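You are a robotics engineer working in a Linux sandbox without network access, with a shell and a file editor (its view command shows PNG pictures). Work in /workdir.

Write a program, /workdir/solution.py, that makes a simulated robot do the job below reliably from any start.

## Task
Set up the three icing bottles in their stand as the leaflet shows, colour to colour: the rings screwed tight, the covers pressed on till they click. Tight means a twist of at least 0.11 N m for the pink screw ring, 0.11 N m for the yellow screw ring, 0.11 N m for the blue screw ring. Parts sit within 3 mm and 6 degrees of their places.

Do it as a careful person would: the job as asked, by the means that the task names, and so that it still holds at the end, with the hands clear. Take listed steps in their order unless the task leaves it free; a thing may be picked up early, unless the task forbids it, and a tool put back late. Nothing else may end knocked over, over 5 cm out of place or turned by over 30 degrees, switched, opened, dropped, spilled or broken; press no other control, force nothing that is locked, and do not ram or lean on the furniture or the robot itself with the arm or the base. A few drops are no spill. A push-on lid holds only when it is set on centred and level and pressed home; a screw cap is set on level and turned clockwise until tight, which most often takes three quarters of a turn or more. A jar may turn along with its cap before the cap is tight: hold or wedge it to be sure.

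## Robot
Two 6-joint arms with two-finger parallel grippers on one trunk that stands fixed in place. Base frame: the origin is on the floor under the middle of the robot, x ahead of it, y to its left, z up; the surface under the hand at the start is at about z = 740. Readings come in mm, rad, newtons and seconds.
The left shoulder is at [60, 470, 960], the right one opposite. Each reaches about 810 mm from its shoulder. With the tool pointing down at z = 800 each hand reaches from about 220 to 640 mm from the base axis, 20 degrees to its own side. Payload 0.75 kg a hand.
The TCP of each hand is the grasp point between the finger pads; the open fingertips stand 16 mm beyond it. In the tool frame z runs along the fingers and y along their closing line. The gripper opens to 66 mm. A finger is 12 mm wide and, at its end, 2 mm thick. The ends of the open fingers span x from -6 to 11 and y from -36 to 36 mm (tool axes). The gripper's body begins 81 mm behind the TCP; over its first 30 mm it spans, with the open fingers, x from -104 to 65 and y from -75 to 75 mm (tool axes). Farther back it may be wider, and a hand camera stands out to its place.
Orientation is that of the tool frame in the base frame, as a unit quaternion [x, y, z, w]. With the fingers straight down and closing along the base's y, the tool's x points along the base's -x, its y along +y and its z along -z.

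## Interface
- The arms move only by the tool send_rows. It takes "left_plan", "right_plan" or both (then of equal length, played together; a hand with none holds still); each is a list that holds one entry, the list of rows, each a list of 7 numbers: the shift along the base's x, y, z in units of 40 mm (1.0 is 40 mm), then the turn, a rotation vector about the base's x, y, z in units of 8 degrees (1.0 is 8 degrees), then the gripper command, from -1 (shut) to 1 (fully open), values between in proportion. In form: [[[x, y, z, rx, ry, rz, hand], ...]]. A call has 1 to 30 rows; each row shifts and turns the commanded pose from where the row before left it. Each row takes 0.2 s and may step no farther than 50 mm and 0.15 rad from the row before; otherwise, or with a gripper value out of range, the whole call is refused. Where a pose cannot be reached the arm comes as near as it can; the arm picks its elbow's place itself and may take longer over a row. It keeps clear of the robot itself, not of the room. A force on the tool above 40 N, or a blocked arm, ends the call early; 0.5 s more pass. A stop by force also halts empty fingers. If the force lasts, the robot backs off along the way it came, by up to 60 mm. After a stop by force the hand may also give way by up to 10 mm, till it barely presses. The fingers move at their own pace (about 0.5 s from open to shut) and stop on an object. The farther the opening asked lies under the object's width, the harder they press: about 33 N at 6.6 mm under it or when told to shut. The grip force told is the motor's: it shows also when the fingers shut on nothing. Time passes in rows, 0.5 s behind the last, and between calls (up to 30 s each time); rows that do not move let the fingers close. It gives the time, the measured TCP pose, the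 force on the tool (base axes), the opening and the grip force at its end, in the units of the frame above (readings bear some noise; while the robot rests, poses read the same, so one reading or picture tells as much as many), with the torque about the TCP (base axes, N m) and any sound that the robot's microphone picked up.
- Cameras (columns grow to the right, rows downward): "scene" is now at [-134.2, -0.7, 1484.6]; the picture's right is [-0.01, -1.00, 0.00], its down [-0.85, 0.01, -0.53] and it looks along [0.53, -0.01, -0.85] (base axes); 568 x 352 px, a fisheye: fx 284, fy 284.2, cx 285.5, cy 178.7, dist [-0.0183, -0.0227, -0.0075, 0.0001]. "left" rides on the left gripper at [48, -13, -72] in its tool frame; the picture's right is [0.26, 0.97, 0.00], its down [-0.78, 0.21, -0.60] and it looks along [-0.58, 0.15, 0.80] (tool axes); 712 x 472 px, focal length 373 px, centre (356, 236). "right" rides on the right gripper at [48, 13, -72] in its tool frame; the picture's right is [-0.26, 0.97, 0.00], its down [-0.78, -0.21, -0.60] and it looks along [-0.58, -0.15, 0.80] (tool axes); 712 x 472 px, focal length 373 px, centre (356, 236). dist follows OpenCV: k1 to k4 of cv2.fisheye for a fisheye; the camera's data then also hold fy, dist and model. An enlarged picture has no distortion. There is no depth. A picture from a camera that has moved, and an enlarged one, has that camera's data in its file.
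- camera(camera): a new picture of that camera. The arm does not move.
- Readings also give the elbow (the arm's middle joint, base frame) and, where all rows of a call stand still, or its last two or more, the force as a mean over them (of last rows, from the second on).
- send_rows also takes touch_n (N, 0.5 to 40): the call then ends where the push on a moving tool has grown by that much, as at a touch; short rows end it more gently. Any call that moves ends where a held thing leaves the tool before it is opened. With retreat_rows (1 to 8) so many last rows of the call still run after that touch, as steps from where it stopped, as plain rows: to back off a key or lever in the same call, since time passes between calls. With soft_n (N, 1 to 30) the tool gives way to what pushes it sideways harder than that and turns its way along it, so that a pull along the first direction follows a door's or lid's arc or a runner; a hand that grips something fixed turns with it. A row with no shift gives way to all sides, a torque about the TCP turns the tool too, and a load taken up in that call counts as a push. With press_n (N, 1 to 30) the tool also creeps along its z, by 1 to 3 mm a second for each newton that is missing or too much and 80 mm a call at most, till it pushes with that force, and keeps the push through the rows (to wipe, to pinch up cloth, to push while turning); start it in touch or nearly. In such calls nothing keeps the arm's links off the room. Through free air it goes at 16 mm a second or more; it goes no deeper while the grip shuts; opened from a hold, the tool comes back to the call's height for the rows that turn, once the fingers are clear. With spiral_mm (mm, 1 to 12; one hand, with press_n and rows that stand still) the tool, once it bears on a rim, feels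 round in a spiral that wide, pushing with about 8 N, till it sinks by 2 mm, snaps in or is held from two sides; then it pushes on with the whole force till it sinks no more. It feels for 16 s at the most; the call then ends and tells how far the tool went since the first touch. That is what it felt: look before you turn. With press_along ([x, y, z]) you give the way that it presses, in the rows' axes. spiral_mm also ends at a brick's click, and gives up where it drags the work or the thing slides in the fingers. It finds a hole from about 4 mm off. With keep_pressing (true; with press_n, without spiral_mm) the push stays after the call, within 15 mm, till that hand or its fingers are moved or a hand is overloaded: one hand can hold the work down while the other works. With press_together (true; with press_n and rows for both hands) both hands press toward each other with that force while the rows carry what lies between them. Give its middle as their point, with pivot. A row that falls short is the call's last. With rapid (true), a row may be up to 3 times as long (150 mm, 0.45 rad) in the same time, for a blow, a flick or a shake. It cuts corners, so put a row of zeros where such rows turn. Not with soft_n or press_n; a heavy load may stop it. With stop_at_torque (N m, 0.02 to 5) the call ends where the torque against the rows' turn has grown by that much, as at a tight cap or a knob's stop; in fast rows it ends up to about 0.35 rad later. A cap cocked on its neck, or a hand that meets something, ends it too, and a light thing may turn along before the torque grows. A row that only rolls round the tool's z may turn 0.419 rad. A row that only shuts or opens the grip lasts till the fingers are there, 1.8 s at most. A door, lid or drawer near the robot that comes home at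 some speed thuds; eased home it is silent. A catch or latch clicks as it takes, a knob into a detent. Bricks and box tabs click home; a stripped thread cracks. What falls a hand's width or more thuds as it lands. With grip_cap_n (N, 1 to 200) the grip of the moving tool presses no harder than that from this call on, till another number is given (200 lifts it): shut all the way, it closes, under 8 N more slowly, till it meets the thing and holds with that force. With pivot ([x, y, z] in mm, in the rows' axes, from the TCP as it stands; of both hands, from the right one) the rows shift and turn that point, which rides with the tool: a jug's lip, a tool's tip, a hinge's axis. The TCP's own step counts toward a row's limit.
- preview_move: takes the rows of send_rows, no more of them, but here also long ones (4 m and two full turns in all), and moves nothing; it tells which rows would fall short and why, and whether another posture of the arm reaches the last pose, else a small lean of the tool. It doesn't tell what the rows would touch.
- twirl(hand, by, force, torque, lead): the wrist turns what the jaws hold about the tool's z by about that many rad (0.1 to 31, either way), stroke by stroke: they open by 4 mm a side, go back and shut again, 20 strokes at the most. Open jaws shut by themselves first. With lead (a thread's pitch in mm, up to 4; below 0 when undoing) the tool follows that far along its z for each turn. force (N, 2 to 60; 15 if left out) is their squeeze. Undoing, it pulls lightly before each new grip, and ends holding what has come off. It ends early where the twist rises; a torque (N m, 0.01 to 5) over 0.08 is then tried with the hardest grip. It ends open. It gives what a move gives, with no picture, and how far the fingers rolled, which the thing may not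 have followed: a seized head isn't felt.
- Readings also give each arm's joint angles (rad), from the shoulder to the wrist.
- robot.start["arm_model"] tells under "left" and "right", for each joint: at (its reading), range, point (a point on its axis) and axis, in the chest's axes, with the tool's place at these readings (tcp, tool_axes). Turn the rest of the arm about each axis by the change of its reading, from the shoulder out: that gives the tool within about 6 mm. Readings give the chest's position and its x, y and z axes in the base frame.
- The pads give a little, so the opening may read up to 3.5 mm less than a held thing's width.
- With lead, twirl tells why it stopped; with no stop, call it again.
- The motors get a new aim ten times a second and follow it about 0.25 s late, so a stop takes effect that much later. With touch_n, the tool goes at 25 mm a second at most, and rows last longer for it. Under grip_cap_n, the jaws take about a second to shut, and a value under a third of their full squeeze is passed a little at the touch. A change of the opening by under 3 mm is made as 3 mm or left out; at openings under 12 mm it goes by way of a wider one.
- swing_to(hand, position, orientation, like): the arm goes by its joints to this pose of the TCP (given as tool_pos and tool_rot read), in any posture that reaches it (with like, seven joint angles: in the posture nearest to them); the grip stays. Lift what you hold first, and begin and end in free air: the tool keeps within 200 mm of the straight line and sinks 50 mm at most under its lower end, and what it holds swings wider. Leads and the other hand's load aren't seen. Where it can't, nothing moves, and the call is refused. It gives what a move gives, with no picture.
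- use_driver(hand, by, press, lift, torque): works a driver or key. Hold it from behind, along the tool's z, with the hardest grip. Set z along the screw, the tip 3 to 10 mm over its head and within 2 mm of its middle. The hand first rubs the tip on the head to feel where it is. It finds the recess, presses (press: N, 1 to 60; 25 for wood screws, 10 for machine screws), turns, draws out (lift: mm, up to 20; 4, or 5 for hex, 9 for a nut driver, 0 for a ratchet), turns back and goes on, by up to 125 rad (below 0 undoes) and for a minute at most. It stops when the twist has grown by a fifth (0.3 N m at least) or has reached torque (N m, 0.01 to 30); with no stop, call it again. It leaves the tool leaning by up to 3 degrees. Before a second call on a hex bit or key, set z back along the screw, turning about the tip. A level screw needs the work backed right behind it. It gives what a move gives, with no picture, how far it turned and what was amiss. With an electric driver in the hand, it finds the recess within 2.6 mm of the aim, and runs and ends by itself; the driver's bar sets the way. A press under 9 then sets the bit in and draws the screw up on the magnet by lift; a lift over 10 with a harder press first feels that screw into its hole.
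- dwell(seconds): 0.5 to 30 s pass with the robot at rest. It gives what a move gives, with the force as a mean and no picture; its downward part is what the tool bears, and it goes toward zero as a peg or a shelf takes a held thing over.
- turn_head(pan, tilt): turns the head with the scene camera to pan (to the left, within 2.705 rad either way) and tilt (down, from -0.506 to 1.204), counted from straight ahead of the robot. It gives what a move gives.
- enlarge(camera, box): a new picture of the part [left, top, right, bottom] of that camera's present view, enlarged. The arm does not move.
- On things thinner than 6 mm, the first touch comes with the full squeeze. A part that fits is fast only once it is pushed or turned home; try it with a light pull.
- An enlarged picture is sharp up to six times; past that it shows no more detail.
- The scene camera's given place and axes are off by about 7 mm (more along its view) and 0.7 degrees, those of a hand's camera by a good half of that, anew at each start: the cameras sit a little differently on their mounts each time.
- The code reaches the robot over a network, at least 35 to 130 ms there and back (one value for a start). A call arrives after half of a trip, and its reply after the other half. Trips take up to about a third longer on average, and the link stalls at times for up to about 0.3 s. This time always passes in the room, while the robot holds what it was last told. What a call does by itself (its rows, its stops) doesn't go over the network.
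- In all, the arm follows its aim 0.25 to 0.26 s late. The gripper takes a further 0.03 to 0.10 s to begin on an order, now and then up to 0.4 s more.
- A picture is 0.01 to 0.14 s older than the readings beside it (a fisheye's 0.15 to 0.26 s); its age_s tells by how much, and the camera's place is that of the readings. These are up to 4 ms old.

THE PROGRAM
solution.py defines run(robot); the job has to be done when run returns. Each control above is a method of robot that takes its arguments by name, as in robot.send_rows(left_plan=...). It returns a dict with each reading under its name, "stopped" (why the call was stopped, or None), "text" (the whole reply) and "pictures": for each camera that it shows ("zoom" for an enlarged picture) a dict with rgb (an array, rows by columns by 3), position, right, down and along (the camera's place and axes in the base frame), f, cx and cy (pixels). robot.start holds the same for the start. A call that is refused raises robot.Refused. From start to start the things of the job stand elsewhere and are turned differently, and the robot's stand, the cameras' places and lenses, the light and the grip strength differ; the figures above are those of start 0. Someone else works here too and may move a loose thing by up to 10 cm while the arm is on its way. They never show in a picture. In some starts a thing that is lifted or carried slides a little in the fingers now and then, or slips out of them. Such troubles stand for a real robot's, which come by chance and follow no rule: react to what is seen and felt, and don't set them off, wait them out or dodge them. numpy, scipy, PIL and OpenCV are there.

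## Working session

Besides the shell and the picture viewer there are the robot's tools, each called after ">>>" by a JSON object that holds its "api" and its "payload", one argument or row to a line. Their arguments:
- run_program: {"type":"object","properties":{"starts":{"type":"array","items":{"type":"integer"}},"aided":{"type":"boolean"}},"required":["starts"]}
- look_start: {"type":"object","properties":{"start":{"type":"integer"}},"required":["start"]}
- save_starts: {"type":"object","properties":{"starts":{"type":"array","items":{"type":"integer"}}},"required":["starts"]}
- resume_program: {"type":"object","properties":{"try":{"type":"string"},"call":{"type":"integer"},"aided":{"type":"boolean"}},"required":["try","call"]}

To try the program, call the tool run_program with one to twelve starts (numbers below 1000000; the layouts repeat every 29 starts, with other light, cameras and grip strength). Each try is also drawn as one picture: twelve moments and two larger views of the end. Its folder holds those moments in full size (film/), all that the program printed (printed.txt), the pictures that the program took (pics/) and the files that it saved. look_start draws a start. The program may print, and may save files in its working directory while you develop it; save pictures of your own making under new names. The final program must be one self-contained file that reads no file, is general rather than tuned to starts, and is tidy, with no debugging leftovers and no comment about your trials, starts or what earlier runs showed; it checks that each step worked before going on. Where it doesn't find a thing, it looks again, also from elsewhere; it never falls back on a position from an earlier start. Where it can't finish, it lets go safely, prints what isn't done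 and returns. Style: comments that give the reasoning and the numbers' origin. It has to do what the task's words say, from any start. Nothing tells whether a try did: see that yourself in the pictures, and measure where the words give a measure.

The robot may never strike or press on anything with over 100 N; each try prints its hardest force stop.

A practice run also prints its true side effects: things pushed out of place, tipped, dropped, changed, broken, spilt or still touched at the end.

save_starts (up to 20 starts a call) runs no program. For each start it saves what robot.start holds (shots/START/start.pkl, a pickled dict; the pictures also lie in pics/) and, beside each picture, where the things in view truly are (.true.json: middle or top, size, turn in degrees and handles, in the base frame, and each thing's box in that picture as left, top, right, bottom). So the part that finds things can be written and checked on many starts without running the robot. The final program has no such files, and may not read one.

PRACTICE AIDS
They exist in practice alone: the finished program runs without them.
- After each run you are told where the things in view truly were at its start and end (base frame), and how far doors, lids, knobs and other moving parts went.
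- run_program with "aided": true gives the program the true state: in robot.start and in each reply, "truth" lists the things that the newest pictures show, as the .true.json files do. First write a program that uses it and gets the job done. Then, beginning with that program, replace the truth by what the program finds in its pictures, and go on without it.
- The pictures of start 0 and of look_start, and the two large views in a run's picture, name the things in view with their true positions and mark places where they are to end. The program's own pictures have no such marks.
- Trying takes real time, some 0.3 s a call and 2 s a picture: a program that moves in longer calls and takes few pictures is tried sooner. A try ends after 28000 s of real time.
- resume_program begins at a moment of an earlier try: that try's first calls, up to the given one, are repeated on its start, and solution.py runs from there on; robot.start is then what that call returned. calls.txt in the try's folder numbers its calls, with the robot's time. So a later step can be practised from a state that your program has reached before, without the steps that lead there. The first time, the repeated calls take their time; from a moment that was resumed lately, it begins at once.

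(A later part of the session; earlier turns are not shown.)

```bash
cd /workdir && sed -n 420,970p solution.py
```

```text
POCKET_X = {'pink': -80.0, 'yellow': 0.0, 'blue': 80.0}     # along the stand, as its dots show
POCKET_Z, DOT_Y = 14.0, -38.5
THREAD_TURNS, PITCH = 3, 3.0


def rounded_box(half_x, half_y, height, radius):
    x, y = half_x - radius, half_y - radius
    return [(0, 0.1, x, y), (0.3 * radius, 0.7 * radius, x, y), (radius, radius, x, y),
            (height - radius, radius, x, y), (height - 0.3 * radius, 0.7 * radius, x, y), (height, 0.1, x, y)]


def nozzle(at_28, tip, creases=()):
    return Shape([(0, 11.2), (1.3, 11.2), (1.31, 9.4), (11.8, 9.27), (28, at_28), (34, tip)], creases, spacing=1)


STAND = Shape(rounded_box(125, 54.8, 40, 2.6), spacing=3,
              marks=[(x, DOT_Y, 40.3, 8) for x in POCKET_X.values()]
              + [(x, 0, 39, 0.1, 18.9, 18.9) for x in POCKET_X.values()])
DOT = Shape([(0, 8), (0.3, 8)])
BOTTLE = Shape(rounded_box(18, 18, 64.3, 4.3) + [(64.31, 13.3), (68.3, 11.75), (80.5, 11.75), (82, 11.2)],
               creases=[9], marks=[(0, 0, 81, 7.9)], spacing=2)
COUPLER = Shape([(0, 7.2), (10, 7.7), (10.01, 11.57), (13, 11.57), (13.01, 7.6), (19, 7.5), (24, 6.22)],
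                creases=[3], marks=[(0, 0, 24, 4.87)], spacing=1)
NOZZLES = {'silver': nozzle(3.75, 2.1, creases=[2]), 'gold': nozzle(5.9, 3.7), 'black': nozzle(7.2, 5.5)}
RING = Shape([(0, 16.45), (3, 16.8), (16.45, 16.8), (19, 15.9), (19.01, 12.2), (24, 12.2), (25.55, 11.2)],
             marks=[(0, 0, 25.55, 9.95)])
COVER = Shape([(0, 14.85), (30.6, 14.9), (35.05, 13.03)], creases=[2])

# A paint is a box of colours relative to the bare table, in natural logarithms:
# brightness, red over green, green over blue. Lit and shaded sides both fit in.
PLASTIC = {'pink': ((-0.7, 0.3), (0.42, 0.7), (-0.28, -0.05)),
           'yellow': ((-1.1, 0.0), (0.1, 0.31), (1.0, 2.3)),
           'blue': ((-1.1, 0.0), (-0.75, -0.2), (-0.62, -0.35))}
PALE = {'pink': ((-0.7, 0.3), (0.26, 0.46), (-0.15, 0.03)),
        'yellow': ((-0.9, 0.3), (0.06, 0.22), (0.5, 0.8)),
        'blue': ((-0.9, 0.2), (-0.33, -0.11), (-0.28, -0.1))}
DOTS = {'pink': ((-0.7, 0.35), (0.38, 0.65), (-0.28, -0.05)),
        'yellow': ((-1.0, 0.25), (0.1, 0.3), (0.7, 2.3)),
        'blue': ((-1.0, 0.1), (-0.75, -0.13), (-0.62, -0.32))}
METAL = {'silver': ((-0.8, 0.1), (0.0, 0.24), (0.0, 0.33)),
         'gold': ((-1.5, -0.5), (0.2, 0.55), (1.0, 2.8)),
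         'black': ((-3.0, -1.25), (-0.1, 0.4), (-0.1, 0.55))}
WHITE = ((-0.4, 0.5), (-0.02, 0.11), (-0.02, 0.14))
WALNUT = ((-1.5, -0.4), (0.2, 0.45), (0.12, 0.45))
BEECH = ((-0.5, 0.1), (0.19, 0.3), (0.28, 0.42))


class Placed:
    """A pose that the belief may correct."""

    def __init__(self, pose=None):
        self.pose = pose

    def correct(self, step):
        if self.pose is not None:
            self.pose = stepped(self.pose, step)


class Thing(Placed):
    """A part of the set. Its pose is that of the middle of its underside.

    The pose is in the frame of the holder: the arm that grips it, the part
    that it has been set on, or None for a thing that stands loose.
    """

    def __init__(self, name, shape, paint, waist=None, level=BOARD):
        super().__init__()
        self.name, self.shape, self.paint = name, shape, paint
        self.waist = waist          # the height at which the fingers take it
        self.level = level          # the height of its underside as it is laid out
        self.round = not shape.levels[:, 2].any()
        self.holder = None
        self.missed_at = None       # where a hand has last come for it in vain

    def place(self):
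        return self.pose if self.holder is None else self.holder.place() @ self.pose

    def links(self, point):
        """How its own errors and those of its holders shift the point."""
        own = carry(self.place()[:3, 3], point)
        if self.holder is None:
            return [(self, own)]
        return [(self, own @ both(self.holder.place()[:3, :3]))] + self.holder.links(point)

    def is_located(self):
        return self.pose is not None and (not isinstance(self.holder, Thing) or self.holder.is_located())

    def stack(self):
        """The thing itself and all that it has been set on."""
        return [self] + (self.holder.stack() if isinstance(self.holder, Thing) else [])

    def lose(self):
        self.missed_at = self.place()[:3, 3]
        self.pose = self.holder = None

    def in_hand(self):
        return isinstance(self.holder, Arm)

    def middle(self):
        return apply(self.place(), UP * self.shape.height / 2)

    def top(self):
        return apply(self.place(), UP * self.shape.height)[2]

    def width(self):
        levels = self.shape.levels
        return 2 * np.interp(self.waist, levels[:, 0], levels[:, 1] + levels[:, 3])


class Seat:
    """Where a part belongs on another.

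    `entry` is how far above the seat the two first have to fit. Below the
    height `bite` the part is caught by its guide and will not fall off.
    """

    def __init__(self, base, position, entry=0.0, bite=0.0):
        self.base, self.pose, self.entry, self.bite = base, upright(position), entry, bite

    def place(self):
        return self.base.place() @ self.pose


class Belief:
    """How unsure the poses and the calibration are, and how their errors go together.

    This is a Kalman filter. Each member has six errors. A measurement is
    described by links: pairs of a member and the matrix that takes its errors
    to the measured step.
    """

    def __init__(self):
        self.slots = {}
        self.covariance = np.zeros((0, 0))

    def fade(self, member, keep, spread):
        """Keeps a share of what is known of the member and adds new doubt.

        The spread is six independent errors, or rows of steps of which each is one error.
        """
        if member not in self.slots:
            self.slots[member] = slice(len(self.covariance), len(self.covariance) + 6)
            self.covariance = np.pad(self.covariance, (0, 6))
        slot = self.slots[member]
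        self.covariance[slot] *= keep
        self.covariance[:, slot] *= keep
        self.covariance[slot, slot] += variances(spread) if np.ndim(spread) == 1 else np.transpose(spread) @ spread

    def rows(self, links):
        rows = np.zeros((6, len(self.covariance)))
        for member, matrix in links:
            rows[:, self.slots[member]] += matrix
        return rows

    def doubt(self, links):
        rows = self.rows(links)
        return rows @ self.covariance @ rows.T

    def weight(self, links, information):
        """The inverse covariance of a measured step; the information may be singular."""
        return information @ np.linalg.inv(np.eye(6) + self.doubt(links) @ information)

    def learn(self, links, miss, information):
        shared = self.covariance @ self.rows(links).T
        gain = shared @ self.weight(links, information)
        self.covariance -= gain @ shared.T
        self.covariance = (self.covariance + self.covariance.T) / 2
        for member, slot in self.slots.items():
            member.correct(gain[slot] @ miss)


# ---------------------------------------------------------------- the arms

OPEN = 66.0     # mm, the widest opening of the fingers


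class Trouble(Exception):
    """A step did not go as planned."""


def pointing(azimuth, tilt):
    """Tool axes with the fingers down, leaning ahead by tilt, closing level and across the azimuth."""
    return turn(UP * azimuth) @ turn((0, -tilt, 0)) @ np.diag([-1.0, 1.0, -1.0])


class Chain:
    """The geometry of one arm."""
    JOINTS = [0, 1, 3, 4, 5, 6]     # the third reading belongs to no joint
    REACH = 598.0                   # shoulder to wrist; stretched out it is 606
    LEAST_BEND = 0.45               # a straighter wrist makes the forearm spin

    def __init__(self, start, hand):
        model = start['arm_model'][hand]
        chest = frame(np.array(start['chest axes']).T, start['chest position'])
        self.rest, self.limits, points, axes = (np.array(model[key])[self.JOINTS]
                                                for key in ('at', 'range', 'point', 'axis'))
        self.points, self.axes = apply(chest, points), unit(axes @ chest[:3, :3].T)
        self.tool = chest @ frame(Rotation.from_matrix(np.array(model['tool_axes']).T).as_matrix(), model['tcp'])
        self.shoulder = self.points[1]
        self.wrist = apply(inverse(self.tool), self.points[4])

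    def forward(self, joints):
        """The tool's pose, and a point and the direction of each joint's axis."""
        rotation, shift, points, axes = np.eye(3), np.zeros(3), [], []
        for point, axis, angle in zip(self.points, self.axes, joints - self.rest):
            points.append(rotation @ point + shift)
            axes.append(rotation @ axis)
            rotation = rotation @ turn(axis * angle)
            shift = points[-1] - rotation @ point
        return frame(rotation, shift) @ self.tool, np.array(points), np.array(axes)

    def pose(self, joints):
        return self.forward(joints)[0]

    def jacobian(self, joints, point):
        """The step about the point for a radian of each joint."""
        _, points, axes = self.forward(joints)
        return np.vstack([np.cross(axes, point - points).T, axes.T])

    def solve(self, pose, joints):
        """The joint angles for a pose, in the posture of the given ones."""
        weights = np.array([1, 1, 1, 200, 200, 200.0])
        for _ in range(40):
            reached, points, axes = self.forward(joints)
            miss = step_between(reached, pose) * weights
            if np.abs(miss).max() < 0.01:
                break
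            rows = np.vstack([np.cross(axes, reached[:3, 3] - points).T, axes.T]) * weights[:, None]
            step = np.linalg.solve(rows.T @ rows + np.eye(6), rows.T @ miss)
            joints = joints + step * min(1, 0.3 / np.abs(step).max())
        return joints

    def stretch(self, pose):
        return np.linalg.norm(apply(pose, self.wrist) - self.shoulder)

    def bearing(self, point):
        return np.arctan2(point[1] - self.shoulder[1], point[0] - self.shoulder[0])

    def posture(self, pose):
        """Joint angles for the pose with the elbow up and the wrist bent down, or None."""
        if not 200 < self.stretch(pose) < self.REACH:
            return None
        guess = np.array([self.rest[0], 0.5, 1.2, 0, 1.2, 0])
        guess[0] += self.axes[0, 2] * wrap(self.bearing(apply(pose, self.wrist)) - self.bearing(self.points[4]))
        guess[5] = turn_vector(self.pose(guess)[:3, :3].T @ pose[:3, :3]) @ self.tool[:3, :3].T @ self.axes[5]
        joints = self.solve(pose, guess)
        fits = np.abs(step_between(self.pose(joints), pose)).max() < 0.02 and joints[4] > self.LEAST_BEND \
            and np.all((joints > self.limits[:, 0] + 0.1) & (joints < self.limits[:, 1] - 0.1))
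        return joints if fits else None


class Fingers:
    """The two wedge fingers in the tool frame, as measured in the hand pictures.

    Corners are (x, distance outward from the opening, z).
    """
    TIP = [(8.1, 0, 16), (8.1, 1.8, 16), (-1.6, 0, 16), (-1.6, 1.8, 16)]
    WEDGE = TIP + [(20.5, 6.2, -48), (20.5, 30, -48), (-23.6, 6.2, -48), (-23.6, 30, -48)]
    KNUCKLE = [(x, y, z) for x, z in ((17, -26), (27, -33), (31, -42), (31, -60), (0, -60)) for y in (4.5, 42)]
    EDGES = [((8.1, 1.8, 16), (14.25, 14.9, -14)), ((8.1, -0.05, 16), (-1.6, -0.05, 16)),
             ((-1.6, -0.05, 16), (-17.4, 4.3, -30))]

    def __init__(self, opening):
        self.opening = opening
        shares = np.linspace(0.12, 0.88, 12)[:, None]
        ends = [pair for edge in self.EDGES for pair in self.sides(edge)]
        self.points = np.vstack([a + (b - a) * shares for a, b in ends])
        self.tangents = np.repeat([unit(b - a) for a, b in ends], len(shares), axis=0)
        self.lengths = np.repeat([np.linalg.norm(b - a) / 15 for a, b in ends], len(shares))

    def sides(self, corners):
        return [(np.array(corners) + (0, self.opening / 2, 0)) * (1, side, 1) for side in (1, -1)]

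    def lines_seen_from(self, eye):
        """From 40 mm of opening on, the hand's camera sees all these edges."""
        return np.arange(len(self.points))

    def hide(self, view, tool):
        for corners in self.sides(self.WEDGE) + self.sides(self.KNUCKLE):
            hull = cv2.convexHull(np.rint(view.project(apply(tool, corners))).astype(np.int32))
            cv2.fillConvexPoly(view.free, hull, 0)
        view.free = cv2.erode(view.free, np.ones((7, 7)))


class Angles:
    """Six joint errors that the belief may correct."""

    def __init__(self):
        self.value = np.zeros(6)

    def correct(self, step):
        self.value = self.value + step


class Arm:
    """One arm with its camera. All poses here are true ones: the readings' errors are taken out.

    A joint comes to rest off its aim: by the sag, and by the slack of its friction to the
    one side or the other. The aims allow for both, so the arm stops where it is meant to.
    """
    # Both were fitted on moves there and back. The sag grows with the hand's lever about the joint,
    # and the friction with that load.
    SAG = np.array([0, 51, 21, 0, 40, 0]) / 1e6         # rad for each mm of lever
    SLACK, GRIT = np.array([2.5, 4, 3.5, 3, 3, 3]) / 1000, 0.65     # rad unloaded, and the share of the sag
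    LEAST = np.array([0.3, 1.2, 0.7, 1.2, 0.7, 3]) / 1000   # rad: smaller moves are left out
    PLAY = np.array([0.7, 0.8, 1, 2, 2, 2]) / 1000      # rad: error that changes from place to place

    def __init__(self, robot, hand, belief):
        self.robot, self.hand, self.belief = robot, hand, belief
        self.chain = Chain(robot.start, hand)
        self.joints = self.chain.rest.copy()
        self.extra_sag = np.zeros(6)        # what the moves have shown beyond the fit
        self.guess_aim()
        self.opening = self.asked_opening = OPEN
        self.reply, self.sounds = robot.start, ''
        self.grey = None
        self.given_mount = inverse(self.chain.tool) @ given_eye(robot.start['pictures'][hand])
        self.offsets, self.play, self.mount = Angles(), Angles(), Placed()
        self.forget_calibration()

    def forget_calibration(self):
        """The task gives 2 to 6 degrees for the tool, most of it in the wrist, and for the camera
        on its mount about 4 mm, more along its view, and 0.4 degrees."""
        self.offsets.value, self.play.value, self.mount.pose = np.zeros(6), np.zeros(6), self.given_mount
        self.belief.fade(self.offsets, 0, np.radians([1, 0.7, 0.7, 2, 1.5, 3.5]))
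        self.belief.fade(self.play, 0, self.PLAY)
        self.belief.fade(self.mount, 0, [3.5, 3, 4, 0.005, 0.005, 0.005])

    # ---- where it is

    def true_joints(self):
        return self.joints + self.offsets.value + self.play.value

    def tool(self):
        return self.chain.pose(self.true_joints())

    place = tool

    def eye(self):
        return self.tool() @ self.mount.pose

    def links(self, point):
        """How the joints' errors shift a point that the hand carries."""
        joints = self.chain.jacobian(self.true_joints(), point)
        return [(self.offsets, joints), (self.play, joints)]

    def eye_links(self, point):
        """How the calibration's errors shift what the camera shows at the point."""
        mount = carry(self.eye()[:3, 3], point) @ both(self.tool()[:3, :3])
        return [(member, -matrix) for member, matrix in self.links(point) + [(self.mount, mount)]]

    def call(self, name, **arguments):
        """Calls the robot and takes in the readings."""
        try:
            self.reply = reply = getattr(self.robot, name)(**arguments)
        except self.robot.Refused as refusal:
            self.guess_aim()
            raise Trouble(f'the robot refused a move of the {self.hand} arm: {refusal}') from None
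        before = self.joints
        # The position is read to 0.1 mm, the angles only to a milliradian: both are weighed.
        joints = np.array(reply[self.hand + '_joint angles'])[Chain.JOINTS]
        read = frame(Rotation.from_quat(reply[self.hand + '_tool_rot']).as_matrix(), reply[self.hand + '_tool_pos'])
        pose = self.chain.pose(joints)
        weights = 1 / np.array([0.12, 0.12, 0.12, 0.0012, 0.0012, 0.0012])
        rows = self.chain.jacobian(joints, pose[:3, 3]) * weights[:, None]
        self.joints = joints + np.linalg.solve(rows.T @ rows + np.eye(6) / 0.0006 ** 2,
                                               rows.T @ (step_between(pose, read) * weights))
        self.opening = reply[self.hand + '_opening']
        self.sounds += reply.get('heard') or ''
        keep = np.exp(-np.linalg.norm(self.joints - before) / 0.3 - 0.03)
        self.play.value = self.play.value * keep
        self.belief.fade(self.play, keep, self.PLAY * np.sqrt(1 - keep ** 2))
        return reply

    def picture(self):
        return self.robot.camera(camera=self.hand)['pictures'][self.hand]

    def view(self):
        view = View(self.picture(), self.eye(), self.grey)
        Fingers(self.opening).hide(view, self.tool())
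        return view

    # ---- the aim, which is the pose that the motors are told

    def sag_and_slack(self, joints):
        sag = self.SAG * self.chain.jacobian(joints, self.chain.pose(joints)[:3, 3])[2]
        return sag + self.extra_sag, self.SLACK + self.GRIT * np.abs(sag)

    def guess_aim(self):
        """At the start and after a stop the robot sets the aim by itself, so that the hand barely presses."""
        self.aim, self.aim_is_known = self.chain.pose(self.joints + self.sag_and_slack(self.joints)[0]), False

    def relax(self, pull=0.0):
        """Aims each joint at where it stands, plus the pull, so that nothing springs or creeps.

        The aim is given outright. From then on the sum of the rows tells it exactly.
        """
        aim = self.chain.pose(self.joints + self.sag_and_slack(self.joints)[0] + pull)
        self.call('swing_to', hand=self.hand, position=aim[:3, 3].tolist(),
                  orientation=Rotation.from_matrix(aim[:3, :3]).as_quat().tolist(),
                  like=np.insert(self.joints, 2, 0).tolist())
        self.aim, self.aim_is_known = aim, True

    def lead(self):
        """How far each joint's aim lies ahead of the joint."""
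        return self.chain.solve(self.aim, self.joints) - self.joints

    def send(self, steps, **options):
        """Sends steps of the aim as rows, split to stay under a row's limits of 50 mm and 0.15 rad."""
        rows = []
        for step in steps:
            parts = int(max(np.linalg.norm(step[:3]) / 48, np.linalg.norm(step[3:]) / 0.1401)) + 1
            row = np.r_[step[:3] / 40 / parts, np.degrees(step[3:]) / 8 / parts, 2 * self.asked_opening / OPEN - 1]
            rows += [row.tolist()] * parts
            self.aim = stepped(self.aim, step)
        for first in range(0, len(rows), 30):
            reply = self.call('send_rows', **{self.hand + '_plan': [rows[first:first + 30]]}, **options)
            if reply['stopped']:
                self.guess_aim()
                break
        return reply

    def send_aims(self, aims, **options):
        """Takes the aim through a list of joint angles, one row each."""
        poses = [self.aim] + [self.chain.pose(joints) for joints in aims]
        return self.send([step_between(*pair) for pair in zip(poses, poses[1:])], **options)

    # ---- moving

    def follow(self, path, loaded=False):
        """Goes through a list of true joint angles, one row each. A load makes the joints lag."""
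        if not self.aim_is_known:
            self.relax()
        errors = self.offsets.value + self.play.value
        here, lead, ways, runs, aims = self.joints, self.lead(), np.zeros(6), np.zeros(6), []
        for joints in path:
            step = joints - errors - here
            step *= np.abs(step) > self.LEAST
            runs = np.where(step * ways < 0, 0, runs) + np.abs(step)
            ways = np.where(step, np.sign(step), ways)
            sag, slack = self.sag_and_slack(here + step)
            before, lead = lead, np.where(step, sag + ways * slack, lead)
            if not aims:    # a jerk would throw the joints anywhere in their slack, so it is taken up gently
                aims = [here + before + (lead - before) * share for share in (0.5, 0.9)]
            here = here + step
            aims.append(here + lead)
        aims[-1:] = [aims[-2] + (aims[-1] - aims[-2]) * share for share in (0.5, 0.85, 1)]
        if self.send_aims(aims)['stopped']:
            raise Trouble(f'the {self.hand} arm was stopped on its way')
        if not loaded:      # a joint that has run a fair way stands at the edge of its slack
            surplus = np.clip(self.lead() - lead, -0.01, 0.01)
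            self.extra_sag = 0.9 * self.extra_sag + 0.3 * np.minimum(runs / 0.02, 1) * surplus

    def line_to(self, pose, pace, start=None):
        """Joint angles along the straight line to the pose, `pace` mm apart."""
        joints = self.true_joints() if start is None else start
        begin = self.chain.pose(joints)
        step = step_between(begin, pose)
        count = int(max(np.linalg.norm(step[:3]), 250 * np.linalg.norm(step[3:])) / pace) + 1
        path = []
        for k in range(1, count + 1):
            joints = self.chain.solve(stepped(begin, step * k / count), joints)
            path.append(joints)
        return path

    def slide(self, pose, pace=10.0, loaded=False):
        self.follow(self.line_to(pose, pace), loaded)

    def raised(self, pose, height):
        """The pose lifted to the height, drawn in toward the shoulder if the arm is too short for that."""
        pose = shifted(pose, UP * max(height - pose[2, 3], 0))
        inward = unit((self.chain.shoulder - pose[:3, 3]) * (1, 1, 0))
        while self.chain.stretch(pose) > Chain.REACH - 3:
            pose = shifted(pose, 2 * inward)
        return pose

    def travel(self, pose, height):
        """Rises to the height, swings over by the joints and comes down to the pose."""
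        path = self.line_to(self.raised(self.tool(), height), 20)
        end = self.chain.posture(pose)
        if end is None:
            raise Trouble(f'the {self.hand} arm does not reach that place')
        over = self.chain.solve(self.raised(pose, height), end)
        count = int(np.max(np.abs(over - path[-1]) / (0.06, 0.06, 0.08, 0.11, 0.11, 0.11))) + 1
        path += list(np.linspace(path[-1], over, count + 1)[1:])
        self.follow(path + self.line_to(pose, 15, over))

    def home_in(self, point, target):
        """Lowers the point (tool frame) to the target in short steps, steering as it goes.

        While the arm keeps sinking, its joints stay at the edges of their slack and follow small
        changes to within half a millimetre. Only the base joint may have to turn back.
        """
        for _ in range(16):
            place = apply(self.tool(), point)
            miss = target - place
            if miss[2] > -1:
                break
            sag, slack = self.sag_and_slack(self.joints)
            strain = self.lead() - sag
            if strain[1] > slack[1] + 0.025:
                raise Trouble(f'the {self.hand} hand has come down on something')
            across = self.chain.jacobian(self.true_joints(), place)[:3, 0]
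            swing = miss @ across / (across @ across)
            step = 0.6 * (miss - swing * across) * (1, 1, 0) + UP * max(miss[2], min(miss[2] / 4, -2.5))
            if swing * strain[0] > 0:
                step += 0.8 * swing * across
            elif abs(swing) * np.linalg.norm(across) > 0.45:
                step += (0.8 * (np.sign(swing) * slack[0] - strain[0]) + 0.5 * swing) * across
            if self.send([np.r_[step / 3, 0, 0, 0]] * 3)['stopped']:
                raise Trouble(f'the {self.hand} hand has come down on something')

    def push(self, step, count, **options):
        """Takes a straight step in so many rows, and tells whether a stop has ended it."""
        start = self.aim
        if not self.send([step / count] * count, **options)['stopped']:
            return False
        # Such a stop leaves the aim on the step's line.
        self.aim = stepped(start, step * (step_between(start, self.aim) @ step) / (step @ step))
        return True

    def feel_down(self, depth, force):
        return self.push(np.r_[-UP * depth, 0, 0, 0], min(int(depth) + 1, 30), touch_n=force)

    def roll(self):
        """How far the last joint is turned, clockwise as seen from behind the hand."""
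        return self.joints[5] * np.sign(self.chain.axes[5] @ self.chain.tool[:3, 2])

    def roll_by(self, angle, **options):
        """Turns the last joint alone. About any axis but the aim's own, the hand would wander off."""
        return self.push(np.r_[0, 0, 0, self.aim[:3, 2] * angle], int(abs(angle) / 0.1401) + 1, **options)

    def twist(self):
        """The clockwise twist that the hand applies, with the friction of the last joint in it."""
        return -np.dot(self.reply[self.hand + '_moment'], self.aim[:3, 2])

    def lean_on(self, depth):
        """Presses down harder, as for this many mm. Each joint is aimed ahead by its share of the load,
        since a straight step would make the soft arm skid sideways."""
        shares = -self.chain.jacobian(self.joints, self.chain.pose(self.joints)[:3, 3])[2]
        step = shares * depth / (shares @ shares)
        return self.send_aims(self.joints + self.lead() + np.outer((0.5, 1), step))

    def grip(self, opening, **options):
        self.asked_opening = opening
        return self.send([np.zeros(6)], **options)


# ---------------------------------------------------------------- what is where

class World:
```

```bash
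cd /workdir && sed -n 970,1400p solution.py
```

```text
class World:
    """The robot's picture of the table, kept up to date by looking."""
    HOLE = Shape([(0, 30), (7, 30)])            # the board around a coupler, which hides its foot
    AREA = ((250, 760), (-440, 640))            # the part of the table that the arms can work on

    def __init__(self, robot):
        self.robot, self.belief = robot, Belief()
        self.left, self.right = (Arm(robot, hand, self.belief) for hand in ('left', 'right'))
        self.stand = Thing('stand', STAND, WALNUT, level=TABLE)
        # Each part is taken by a straight stretch of wall that stays open above its seat; a bottle
        # just under its shoulder, so that it hangs from the pads and does not tip in them.
        self.bottles = {c: Thing(c + ' bottle', BOTTLE, PALE[c], 50) for c in COLOURS}
        self.couplers = [Thing('coupler', COUPLER, WHITE, 19, BOARD - 7) for _ in COLOURS]
        self.nozzles = {c: Thing(m + ' nozzle', NOZZLES[m], METAL[m], 7.5) for c, m in NOZZLE_OF.items()}
        self.rings = {c: Thing(c + ' ring', RING, PLASTIC[c], 10) for c in COLOURS}
        self.covers = {c: Thing(c + ' cover', COVER, PLASTIC[c], 17) for c in COLOURS}
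        self.things = [*self.covers.values(), *self.rings.values(), *self.bottles.values(),
                       *self.couplers, *self.nozzles.values(), self.stand]
        self.boards = []        # as (shape, pose)
        self.head = Head(robot, self.belief)

    def put(self, thing, pose, spread, holder=None):
        """Gives the thing a new pose, which may be off by this spread (three shifts, three turns)."""
        thing.pose, thing.holder = pose, holder
        self.belief.fade(thing, 0, spread)

    def put_on_table(self, thing, pose):
        """The thing stands flat on the table, about where the hand has brought it."""
        self.put(thing, upright((*pose[:2, 3], TABLE), yaw_of(pose)), [3, 3, 0.2, 0.002, 0.002, 0.05])

    def load(self, arm):
        return next((thing for thing in self.things if thing.holder is arm), None)

    def standing(self):
        return [thing for thing in self.things if thing.is_located() and not thing.in_hand()]

    def clearance(self, points, but=()):
        """How far each point is from the table's boards and from all but the given things."""
        solids = self.boards + [(thing.shape, thing.place()) for thing in self.standing() if thing not in but]
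        return np.min([shape.distance(apply(inverse(pose), points)) for shape, pose in solids], axis=0, initial=1000)

    def around(self, thing):
        """All else that may hide the thing, as (shape, pose)."""
        others = [(other.shape, other.place()) for other in self.things
                  if other is not thing and other.is_located()]
        if thing in self.couplers and thing.is_located() and abs(thing.place()[2, 3] - thing.level) < 3:
            others.append((self.HOLE, thing.place()))
        return others

    def sight(self, camera, view, thing):
        """Matches the thing where it is believed to be, and learns from it. Gives the fit, or None."""
        view.eye = camera.eye()
        others, pose = self.around(thing), thing.place()
        links = thing.links(pose[:3, 3]) + camera.eye_links(pose[:3, 3])
        doubt = self.belief.doubt(links)
        reach = min(3 * np.sqrt(np.linalg.eigvalsh(doubt[:3, :3])[-1]) + 0.5, 35)
        if thing.in_hand():     # it may have slid down in the fingers, and its walls match at any height
            starts = [view.search(thing.shape, shifted(pose, -slide * pose[:3, 2]), reach,
                                  camera.tool()[:3, [0, 2]].T, others) for slide in (0, 3, 6, 9)]
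        elif reach > 15 and thing is not self.stand:
            starts = [view.search(thing.shape, start, 5, others=others)
                      for start in view.candidates(thing.shape, thing.paint, pose, reach)[:2]]
        else:
            starts = [view.search(thing.shape, pose, reach, others=others)]
        freedom = 4 * doubt + variances([0.5, 0.5, 0.5, 0.005, 0.005, 0.01])
        fits = [view.fit(thing.shape, start, freedom, others, 3 if reach < 10 else 5) for start in starts]
        # The first start is the likeliest; another has to be clearly better.
        fit = max(fits, key=lambda fit: fit.support + 0.05 * (fit is fits[0]), default=None)
        support, length = (0.52, 15) if thing.in_hand() else (0.6, 25)      # the fingers hide much of what they hold
        if fit is None or fit.support < support or fit.length < length:
            return None
        if thing.holder is None and view.paint_share(thing.paint, thing.shape, fit.pose, others) < 0.4:
            return None     # its neighbour of the same shape may have come to stand there
        miss, information = step_between(pose, fit.pose), self.trusted(view, thing, fit)
        down, weight = np.r_[-pose[:3, 2], 0, 0, 0], self.belief.weight(links, information)
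        if thing.in_hand() and down @ weight @ miss > 3 * np.sqrt(down @ weight @ down):
            self.belief.fade(thing, 1, [np.r_[4 * thing.pose[:3, 2], 0, 0, 0]])     # it has slid
        if miss @ self.belief.weight(links, information) @ miss > 30:
            return None     # six true errors are that large once in 25000 times
        self.belief.learn(links, miss, information)
        view.eye = camera.eye()
        return fit

    @staticmethod
    def trusted(view, thing, fit):
        """The fit's information, less what small errors of the shape and of the edges take from it."""
        sight = apply(fit.pose, UP * thing.shape.height / 2) - view.eye[:3, 3]
        size = np.hypot(thing.shape.radius, thing.shape.height / 2)
        blur = 0.1 + 0.3 / view.scale_at(fit.pose[:3, 3])       # mm
        floor = variances([blur] * 3 + [2 * blur / size] * 3)
        floor[:3, :3] += np.outer(sight, sight) * (blur / size) ** 2
        return fit.information @ np.linalg.inv(np.eye(6) + floor @ fit.information)

    def in_view(self, view, thing):
        """Whether a fair share of the thing's lines is open to the camera."""
        pose = thing.place()
        middle = view.project(apply(pose, UP * thing.shape.height / 2))
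        margin = thing.shape.radius * view.scale_at(pose[:3, 3])
        if np.any(middle < -margin) or np.any(middle > view.size + margin):
            return False
        whole = thing.shape.lengths[thing.shape.lines_seen_from(apply(inverse(pose), view.eye[:3, 3]))].sum()
        return view.lines(thing.shape, pose, self.around(thing))[3].sum() > min(0.3 * whole, 70)

    def look(self, arm, wanted=(), unjudged=None):
        """Takes a hand picture and learns from all that it shows. Gives the view and the things found.

        A wanted thing that is not found at once is sought farther and farther from its place.
        A part that is found vouches for those under it, which it may hide.
        """
        view, found = arm.view(), []
        for spread in (0, 0, 3, 9):     # what was missed may be found once the rest has set the camera right
            for thing in [thing for thing in self.things if thing.holder is arm] + self.standing():
                if thing in found or thing is unjudged or (spread and thing not in wanted) \
                        or not (thing.in_hand() or self.in_view(view, thing)):
                    continue
                self.belief.fade(thing, 1, spread * np.array(
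                    [0.6, 0.1, 0.6, 0.005, 0.03, 0.01] if thing.in_hand() else [1, 1, 0.1, 0, 0, 0.012]))
                if self.sight(arm, view, thing):
                    found.append(thing)
        return view, {base for thing in found for base in thing.stack()}

    def inspect(self, arm, thing, rise):
        """The pose of a part that should sit in its seat but may stick up to `rise` mm higher, or None."""
        view = self.look(arm, [self.stand], unjudged=thing)[0]
        others, home = self.around(thing), thing.place()
        fits = [view.fit(thing.shape, shifted(home, UP * height), variances([1, 1, 2, 0.05, 0.05, 0.03]), others, 5)
                for height in np.arange(0, rise + 3, 2.5)]
        # A cone seen from above matches nearly as well at any height; of such fits the lowest is the likeliest.
        fit = max(fits, key=lambda fit: fit.support - 0.01 * max(fit.pose[2, 3] - home[2, 3], 0))
        return fit if fit.support > 0.6 and fit.length > 25 \
            and view.paint_share(thing.paint, thing.shape, fit.pose, others) > 0.4 else None

    # ---- finding things anew

    def find(self, view, thing, middle, reach):
        """Poses of the thing within reach of the point (x, y) that match the picture, best first."""
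        starts = [start for start in view.candidates(thing.shape, thing.paint, upright((*middle, thing.level)), reach)
                  if self.clearance(np.r_[start[:2, 3], BOARD + 10], [self.stand]) > 5]     # no other thing's place
        found = []
        for start in starts[:30 if thing.round else 8]:
            others = self.around(thing) + [(self.HOLE, start)] * (thing in self.couplers)
            for yaw in [0] if thing.round else np.radians([-30, 0, 30]):
                guess = view.search(thing.shape, start @ upright((0, 0, 0), yaw), 5, others=others)
                fit = view.fit(thing.shape, guess, variances([6, 6, 6, 0.01, 0.01, 0.2]), others, 3)
                merit = fit.support * view.paint_share(thing.paint, thing.shape, fit.pose, others)
                if merit > 0.55 and fit.length > 25:
                    found.append((merit, upright(view.at_height(fit.pose[:3, 3], thing.level), yaw_of(fit.pose))))
        return [pose for _, pose in sorted(found, key=lambda pair: -pair[0])]

    def find_stand(self, view, middle, reach):
        """Poses of the stand that its three dots allow."""
        dots = [[pose[:2, 3] for pose in
                 self.find(view, Thing('dot', DOT, DOTS[c], level=TABLE + STAND.height), middle, reach)]
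                for c in COLOURS]
        return [upright((*yellow, TABLE), np.arctan2(*(blue - pink)[::-1])) @ upright((0, -DOT_Y, 0))
                for pink, yellow, blue in itertools.product(*dots)
                if abs(np.linalg.norm(blue - pink) - 160) < 10 and np.linalg.norm(pink + blue - 2 * yellow) < 12]

    def find_boards(self, view):
        """The rectangles that the boards cover: there wood shows both at a board's top and at its foot."""
        pitch = 4
        grid = np.stack(np.meshgrid(*(np.arange(*span, pitch) for span in self.AREA), [BOARD]), axis=-1)[:, :, 0]
        wood = np.minimum(view.likeness(BEECH, grid), view.likeness(BEECH, grid - 12 * UP)) > 0.5
        wood[wood] = view.sees(grid[wood], [(STAND, self.stand.pose)] * self.stand.is_located())
        count, labels = cv2.connectedComponents(cv2.morphologyEx(np.uint8(wood), cv2.MORPH_OPEN, np.ones((3, 3))))
        self.boards = []
        for points in (grid[labels == label] for label in range(1, count)):
            if len(points) * pitch ** 2 > 120 ** 2:
                middle, size, angle = cv2.minAreaRect(np.float32(points[:, :2]))
                shape = Shape([(z, pitch / 2, *np.divide(size, 2)) for z in (0, BOARD - TABLE)], spacing=100)
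                self.boards.append((shape, upright((*middle, TABLE), np.radians(angle))))

    def discover(self, camera, view, thing, middle, reach):
        """Seeks a loose thing whose place is not known, and ties it to the errors of the camera that finds it."""
        view.eye = camera.eye()
        poses = self.find_stand(view, middle, reach) if thing is self.stand else self.find(view, thing, middle, reach)
        if camera is self.head and thing.missed_at is not None:     # the hand has had the closer look
            poses = [pose for pose in poses if np.linalg.norm((pose[:3, 3] - thing.missed_at)[:2]) > 10]
        if not poses:
            return
        pose = poses[0]
        if len(self.boards) > 1 and self.clearance(pose[:3, 3], self.things) > 1:
            pose = frame(pose[:3, :3], view.at_height(pose[:3, 3], TABLE))
        astray = thing in self.couplers and thing.missed_at is not None     # it may have left its hole
        self.put(thing, pose, [40, 40, 4 if astray else 0.2, 0.002, 0.002, 1])
        fit = view.fit(thing.shape, pose, variances([6, 6, 6, 0.01, 0.01, 0.1]), self.around(thing), 4)
        self.belief.learn(thing.links(pose[:3, 3]) + camera.eye_links(pose[:3, 3]),
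                          step_between(pose, fit.pose), self.trusted(view, thing, fit))

    def survey(self):
        """Looks over the whole table with the scene camera. Tells whether a thing stands in a new place."""
        view = self.head.view(self.AREA)
        whole = np.mean(self.AREA, axis=1), np.ptp(self.AREA, axis=1) / 2
        loose = [thing for thing in self.things if thing.holder is None]
        earlier = [thing.pose[:3, 3] for thing in loose if thing.pose is not None]
        for thing in loose:
            if thing.pose is not None and not self.sight(self.head, view, thing):
                thing.pose = None
        if self.stand.pose is None:
            self.discover(self.head, view, self.stand, *whole)
        self.find_boards(view)
        for thing in loose:
            if thing.pose is None and thing is not self.stand:
                self.discover(self.head, view, thing, *whole)
        return any(all(np.linalg.norm(thing.pose[:3, 3] - place) > 5 for place in earlier)
                   for thing in loose if thing.pose is not None)

    def seek(self, arm, thing):
        """Goes over the table with the hand's camera till it finds the thing, nearest its last place first.

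        Between the open fingers a strip of about 150 mm shows, so the views lie 100 mm apart.
        """
        last = arm.chain.shoulder + (480, 0, 0) if thing.missed_at is None else thing.missed_at
        points = sorted(np.array(list(itertools.product((400, 580), range(-340, 561, 100), [BOARD]))),
                        key=lambda point: np.linalg.norm(point - last))
        while not thing.is_located():
            if not points:
                raise Trouble(f'the {thing.name} is not to be found')
            point = points.pop(0)
            pose = self.viewpoint(arm, point, 290, 0, 0.1)
            if pose is not None:
                if self.load(arm) is None:
                    arm.asked_opening = OPEN
                arm.travel(pose, TABLE + 200)
                self.discover(arm, self.look(arm)[0], thing, point[:2], 200)

    # ---- calibration

    def forget(self):
        for camera in (self.left, self.right, self.head):
            camera.forget_calibration()
        for thing in self.things:
            thing.pose = None

    def gauge_fingers(self, arm):
        """Finds how the camera sits on the hand, from the fingers at two openings over the bare table."""
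        for opening in (42, 66):
            arm.grip(opening)
            picture, fingers, tool = arm.picture(), Fingers(arm.opening), arm.tool()
            links = arm.links(tool[:3, 3]) + arm.eye_links(tool[:3, 3])
            freedom = 4 * self.belief.doubt(links)
            # With all dark tones made one, the fingers' own facets cannot be taken for their outline.
            flat = np.maximum(picture['rgb'], np.uint8(0.5 * np.percentile(picture['rgb'], 80)))
            outline, view = View(dict(picture, rgb=flat), arm.eye()), View(picture, arm.eye())
            start = outline.search(fingers, tool, 9, view.eye[:3, :2].T)
            fit = max((outline.fit(fingers, start, freedom, width=width) for width in (6, 12, 20)),
                      key=lambda fit: fit.support)
            fit = view.fit(fingers, fit.pose, freedom, width=2.5)
            if fit.support < 0.7:
                raise Trouble(f'the {arm.hand} camera does not show the fingers')
            floor = variances([0.2, 0.2, 0.3, 0.003, 0.003, 0.003])
            self.belief.learn(links, step_between(tool, fit.pose),
                              fit.information @ np.linalg.inv(np.eye(6) + floor @ fit.information))
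        fingers.hide(view, fit.pose)
        arm.grey = view.gauge_grey()

    def viewpoint(self, arm, point, distance, swing, tilt):
        """A tool pose that shows the point clear of the fingers, or None.

        `swing` turns the hand away from the line from the shoulder.
        """
        sight = unit(arm.mount.pose[:3, :3] @ (0, -0.22, 1))
        for more in np.radians([0, 10, 20, 30]):
            axes = pointing(arm.chain.bearing(point) + swing, tilt + more)
            pose = frame(axes, point - axes @ (arm.mount.pose[:3, 3] + distance * sight))
            if arm.chain.posture(pose) is not None:
                return pose
        return None

    def calibrate(self, arm, groups):
        """Looks at groups of things from several sides, which shows the errors of the joints."""
        for group, views in groups:
            if not any(thing.is_located() for thing in group):
                self.seek(arm, group[0])
            middle = np.mean([thing.middle() for thing in group if thing.is_located()], axis=0)
            for distance, swing, tilt in views:
                pose = self.viewpoint(arm, middle, distance, np.radians(swing), np.radians(tilt))
                if pose is not None and pose[2, 3] > TABLE + 135:
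                    arm.travel(pose, TABLE + 160)
                    self.look(arm)


class Head:
    """The scene camera, turned to the table once and then left so."""
    TILE = 76       # px of the fisheye; enlarged about 7 times, a tile shows all the detail there is

    def __init__(self, robot, belief):
        self.robot, self.belief = robot, belief
        robot.turn_head(pan=0.0, tilt=0.85)
        self.lens = robot.camera(camera='scene')['pictures']['scene']
        self.place = Placed()
        self.forget_calibration()

    def forget_calibration(self):
        self.place.pose = given_eye(self.lens)
        self.belief.fade(self.place, 0, [7, 7, 8, 0.01, 0.01, 0.01])    # the task's 7 mm and 0.7 degrees

    def eye(self):
        return self.place.pose

    def eye_links(self, point):
        return [(self.place, -carry(self.eye()[:3, 3], point))]

    def view(self, area):
        """A sharp picture of this part of the table, ((x0, x1), (y0, y1)), and of what stands on it."""
        lens = self.lens
        points = np.array(list(itertools.product(*np.linspace(*np.transpose(area), 5).T, (TABLE, TABLE + 100))))
        matrix = np.array([[lens['f'], 0, lens['cx']], [0, lens['fy'], lens['cy']], [0, 0, 1.0]])
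        pixels = cv2.fisheye.projectPoints(apply(inverse(self.eye()), points)[None], np.zeros(3), np.zeros(3),
                                           matrix, np.array(lens['dist'], float))[0][0]
        low, high = pixels.min(axis=0), pixels.max(axis=0)
        counts = np.ceil((high - low) / self.TILE).astype(int)
        lefts, tops = ((low + high)[k] / 2 + self.TILE * (np.arange(counts[k]) - counts[k] / 2) for k in (0, 1))
        zooms = [self.robot.enlarge(camera='scene', box=[int(left - 3), int(top - 3), int(left + self.TILE + 3),
                                                         int(top + self.TILE + 3)])['pictures']['zoom']
                 for left in lefts for top in tops]
        view = View(stitched(zooms, 1800), self.eye())
        view.gauge_grey()
        return view


# ---------------------------------------------------------------- taking and setting down

PINCH = np.array([3.0, 0, 12])      # the middle of the pads' ends, in the tool frame
TIPS = np.array([3.2, 0, 16])       # midway between the fingertips


def hand_points(opening):
    """Points on the outside of the fingers, the camera and the gripper's body, in the tool frame."""
    wedge = np.reshape(Fingers(opening).sides(Fingers.WEDGE), (2, 2, 4, 3))
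    along = [tip + (root - tip) * share for tip, root in wedge for share in np.linspace(0, 1, 9)]
    camera = itertools.product(range(30, 81, 10), range(-40, 41, 10), (-46,))
    body = itertools.product(np.linspace(-104, 65, 13), np.linspace(-75, 75, 11), (-76,))
    return np.vstack([*along, *Fingers(opening).sides(Fingers.KNUCKLE), list(camera), list(body)])


class Handler:
    """One arm at work on the things."""
    ROOM = 20       # mm by which the fingers open wider than the part
    SEATED = [0.4, 0.4, 0.4, 0.01, 0.01, 0.02]      # the play of a part in its seat
    STROKE = 4.2    # rad: 30 rows, and well within the range of the last joint
    TIGHT = 0.2     # N m as read: the task's 0.11, up to 0.05 of joint friction, and a margin

    def __init__(self, world, arm):
        self.world, self.arm = world, arm

    def load(self):
        return self.world.load(self.arm)

    def get_clear(self):
        """Takes the strain off the arm, and opens the fingers unless they carry a part."""
        arm = self.arm
        arm.relax()
        if self.load() and not self.grips(self.load()):
            self.load().lose()
        if arm.asked_opening == 0 and not self.load():
            arm.grip(min(arm.opening + 10, OPEN))

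    # ---- planning

    def is_clear(self, tool, thing, opening):
        points = apply(tool, hand_points(opening))
        return points[:, 2].min() > TABLE + 1 and self.world.clearance(points, [thing]).min() > 2

    def effort(self, tool):
        """How awkward a tool pose is. Near full stretch the arm follows its aim badly."""
        chain = self.arm.chain
        above = shifted(tool, UP * 50)
        if chain.posture(tool) is None or chain.posture(above) is None:
            return np.inf
        swing = wrap(np.arctan2(-tool[0, 1], tool[1, 1]) - chain.bearing(tool[:3, 3]))
        return np.degrees(abs(swing)) / 10 + max(chain.stretch(above) - 555, 0) / 2

    def grasps(self, thing, pose, tilt):
        """The tool poses with this tilt that hold the thing at the pose."""
        bearing = self.arm.chain.bearing(pose[:3, 3])
        swings = np.radians(np.arange(-90, 91, 15)) if thing.round \
            else wrap(yaw_of(pose) + np.arange(4) * np.pi / 2 - bearing)
        turns = [pointing(bearing + swing, tilt) for swing in sorted(swings, key=abs) if abs(swing) < 2]
        return [frame(axes, apply(pose, UP * thing.waist) - axes @ PINCH) for axes in turns]

    def handiest(self, thing, pose, tilt, room):
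        """The effort and the pose of the first of these grasps that is within reach and clear."""
        for tool in self.grasps(thing, pose, tilt):
            if self.effort(tool) < np.inf and self.is_clear(tool, thing, thing.width() + room):
                return self.effort(tool), tool
        return np.inf, None

    def plan(self, thing, goal, room, rigid=False):
        """Where to take the thing so that the same hold also brings it upright to the goal.

        The thing may arrive turned about its axis, unless the move is to be rigid.
        """
        place, plans = thing.place(), [(np.inf, None)]
        for tilt in np.radians(np.arange(0, 49, 4)):
            if rigid:
                options = [(self.effort(tool) + self.effort(goal @ inverse(place) @ tool), tool)
                           for tool in self.grasps(thing, place, tilt)
                           if self.is_clear(tool, thing, thing.width() + room)]
            else:
                effort, tool = self.handiest(thing, place, tilt, room)
                options = [(effort + self.handiest(thing, goal, tilt, 14)[0], tool)]
            plans += [(effort + np.degrees(tilt), tool) for effort, tool in options]
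        effort, tool = min(plans, key=lambda plan: plan[0])
        if effort == np.inf:
            raise Trouble(f'the {self.arm.hand} hand finds no way to take the {thing.name}')
        return tool

    def top_near(self, point, radius):
        """The height of the tallest thing that stands within this radius of the point."""
        return max([TABLE] + [thing.top() for thing in self.world.standing()
                              if np.linalg.norm((thing.middle() - point)[:2]) < radius + thing.shape.radius])

    def cruise(self):
        """A height of the TCP at which the hand and its load pass over everything."""
        tallest = max(thing.top() if thing.is_located() else TABLE + 140       # a finished bottle in its pocket
                      for thing in self.world.things if not thing.in_hand())
        # The fingertips stand 16 beyond the TCP, and the soft arm may cut a corner by as much again.
        return tallest + 34 + (self.load().waist if self.load() else 6)

    @staticmethod
    def behind(tool, height):
        """A pose above the tool pose and a little behind it, from where the camera sees what lies under it."""
        return shifted(tool, UP * height + 28 * unit(tool[:3, 0] * (1, 1, 0)))

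    def come_down(self, tool, point, height):
        """Goes over the tool pose, this high, and then down to it, steering the point (tool frame)."""
        arm = self.arm
        path = arm.line_to(shifted(tool, UP * max(height, 28)), 10)
        path += arm.line_to(shifted(tool, UP * 28), 6, path[-1])
        arm.follow(path + arm.line_to(shifted(tool, UP * 18), 3, path[-1]))
```

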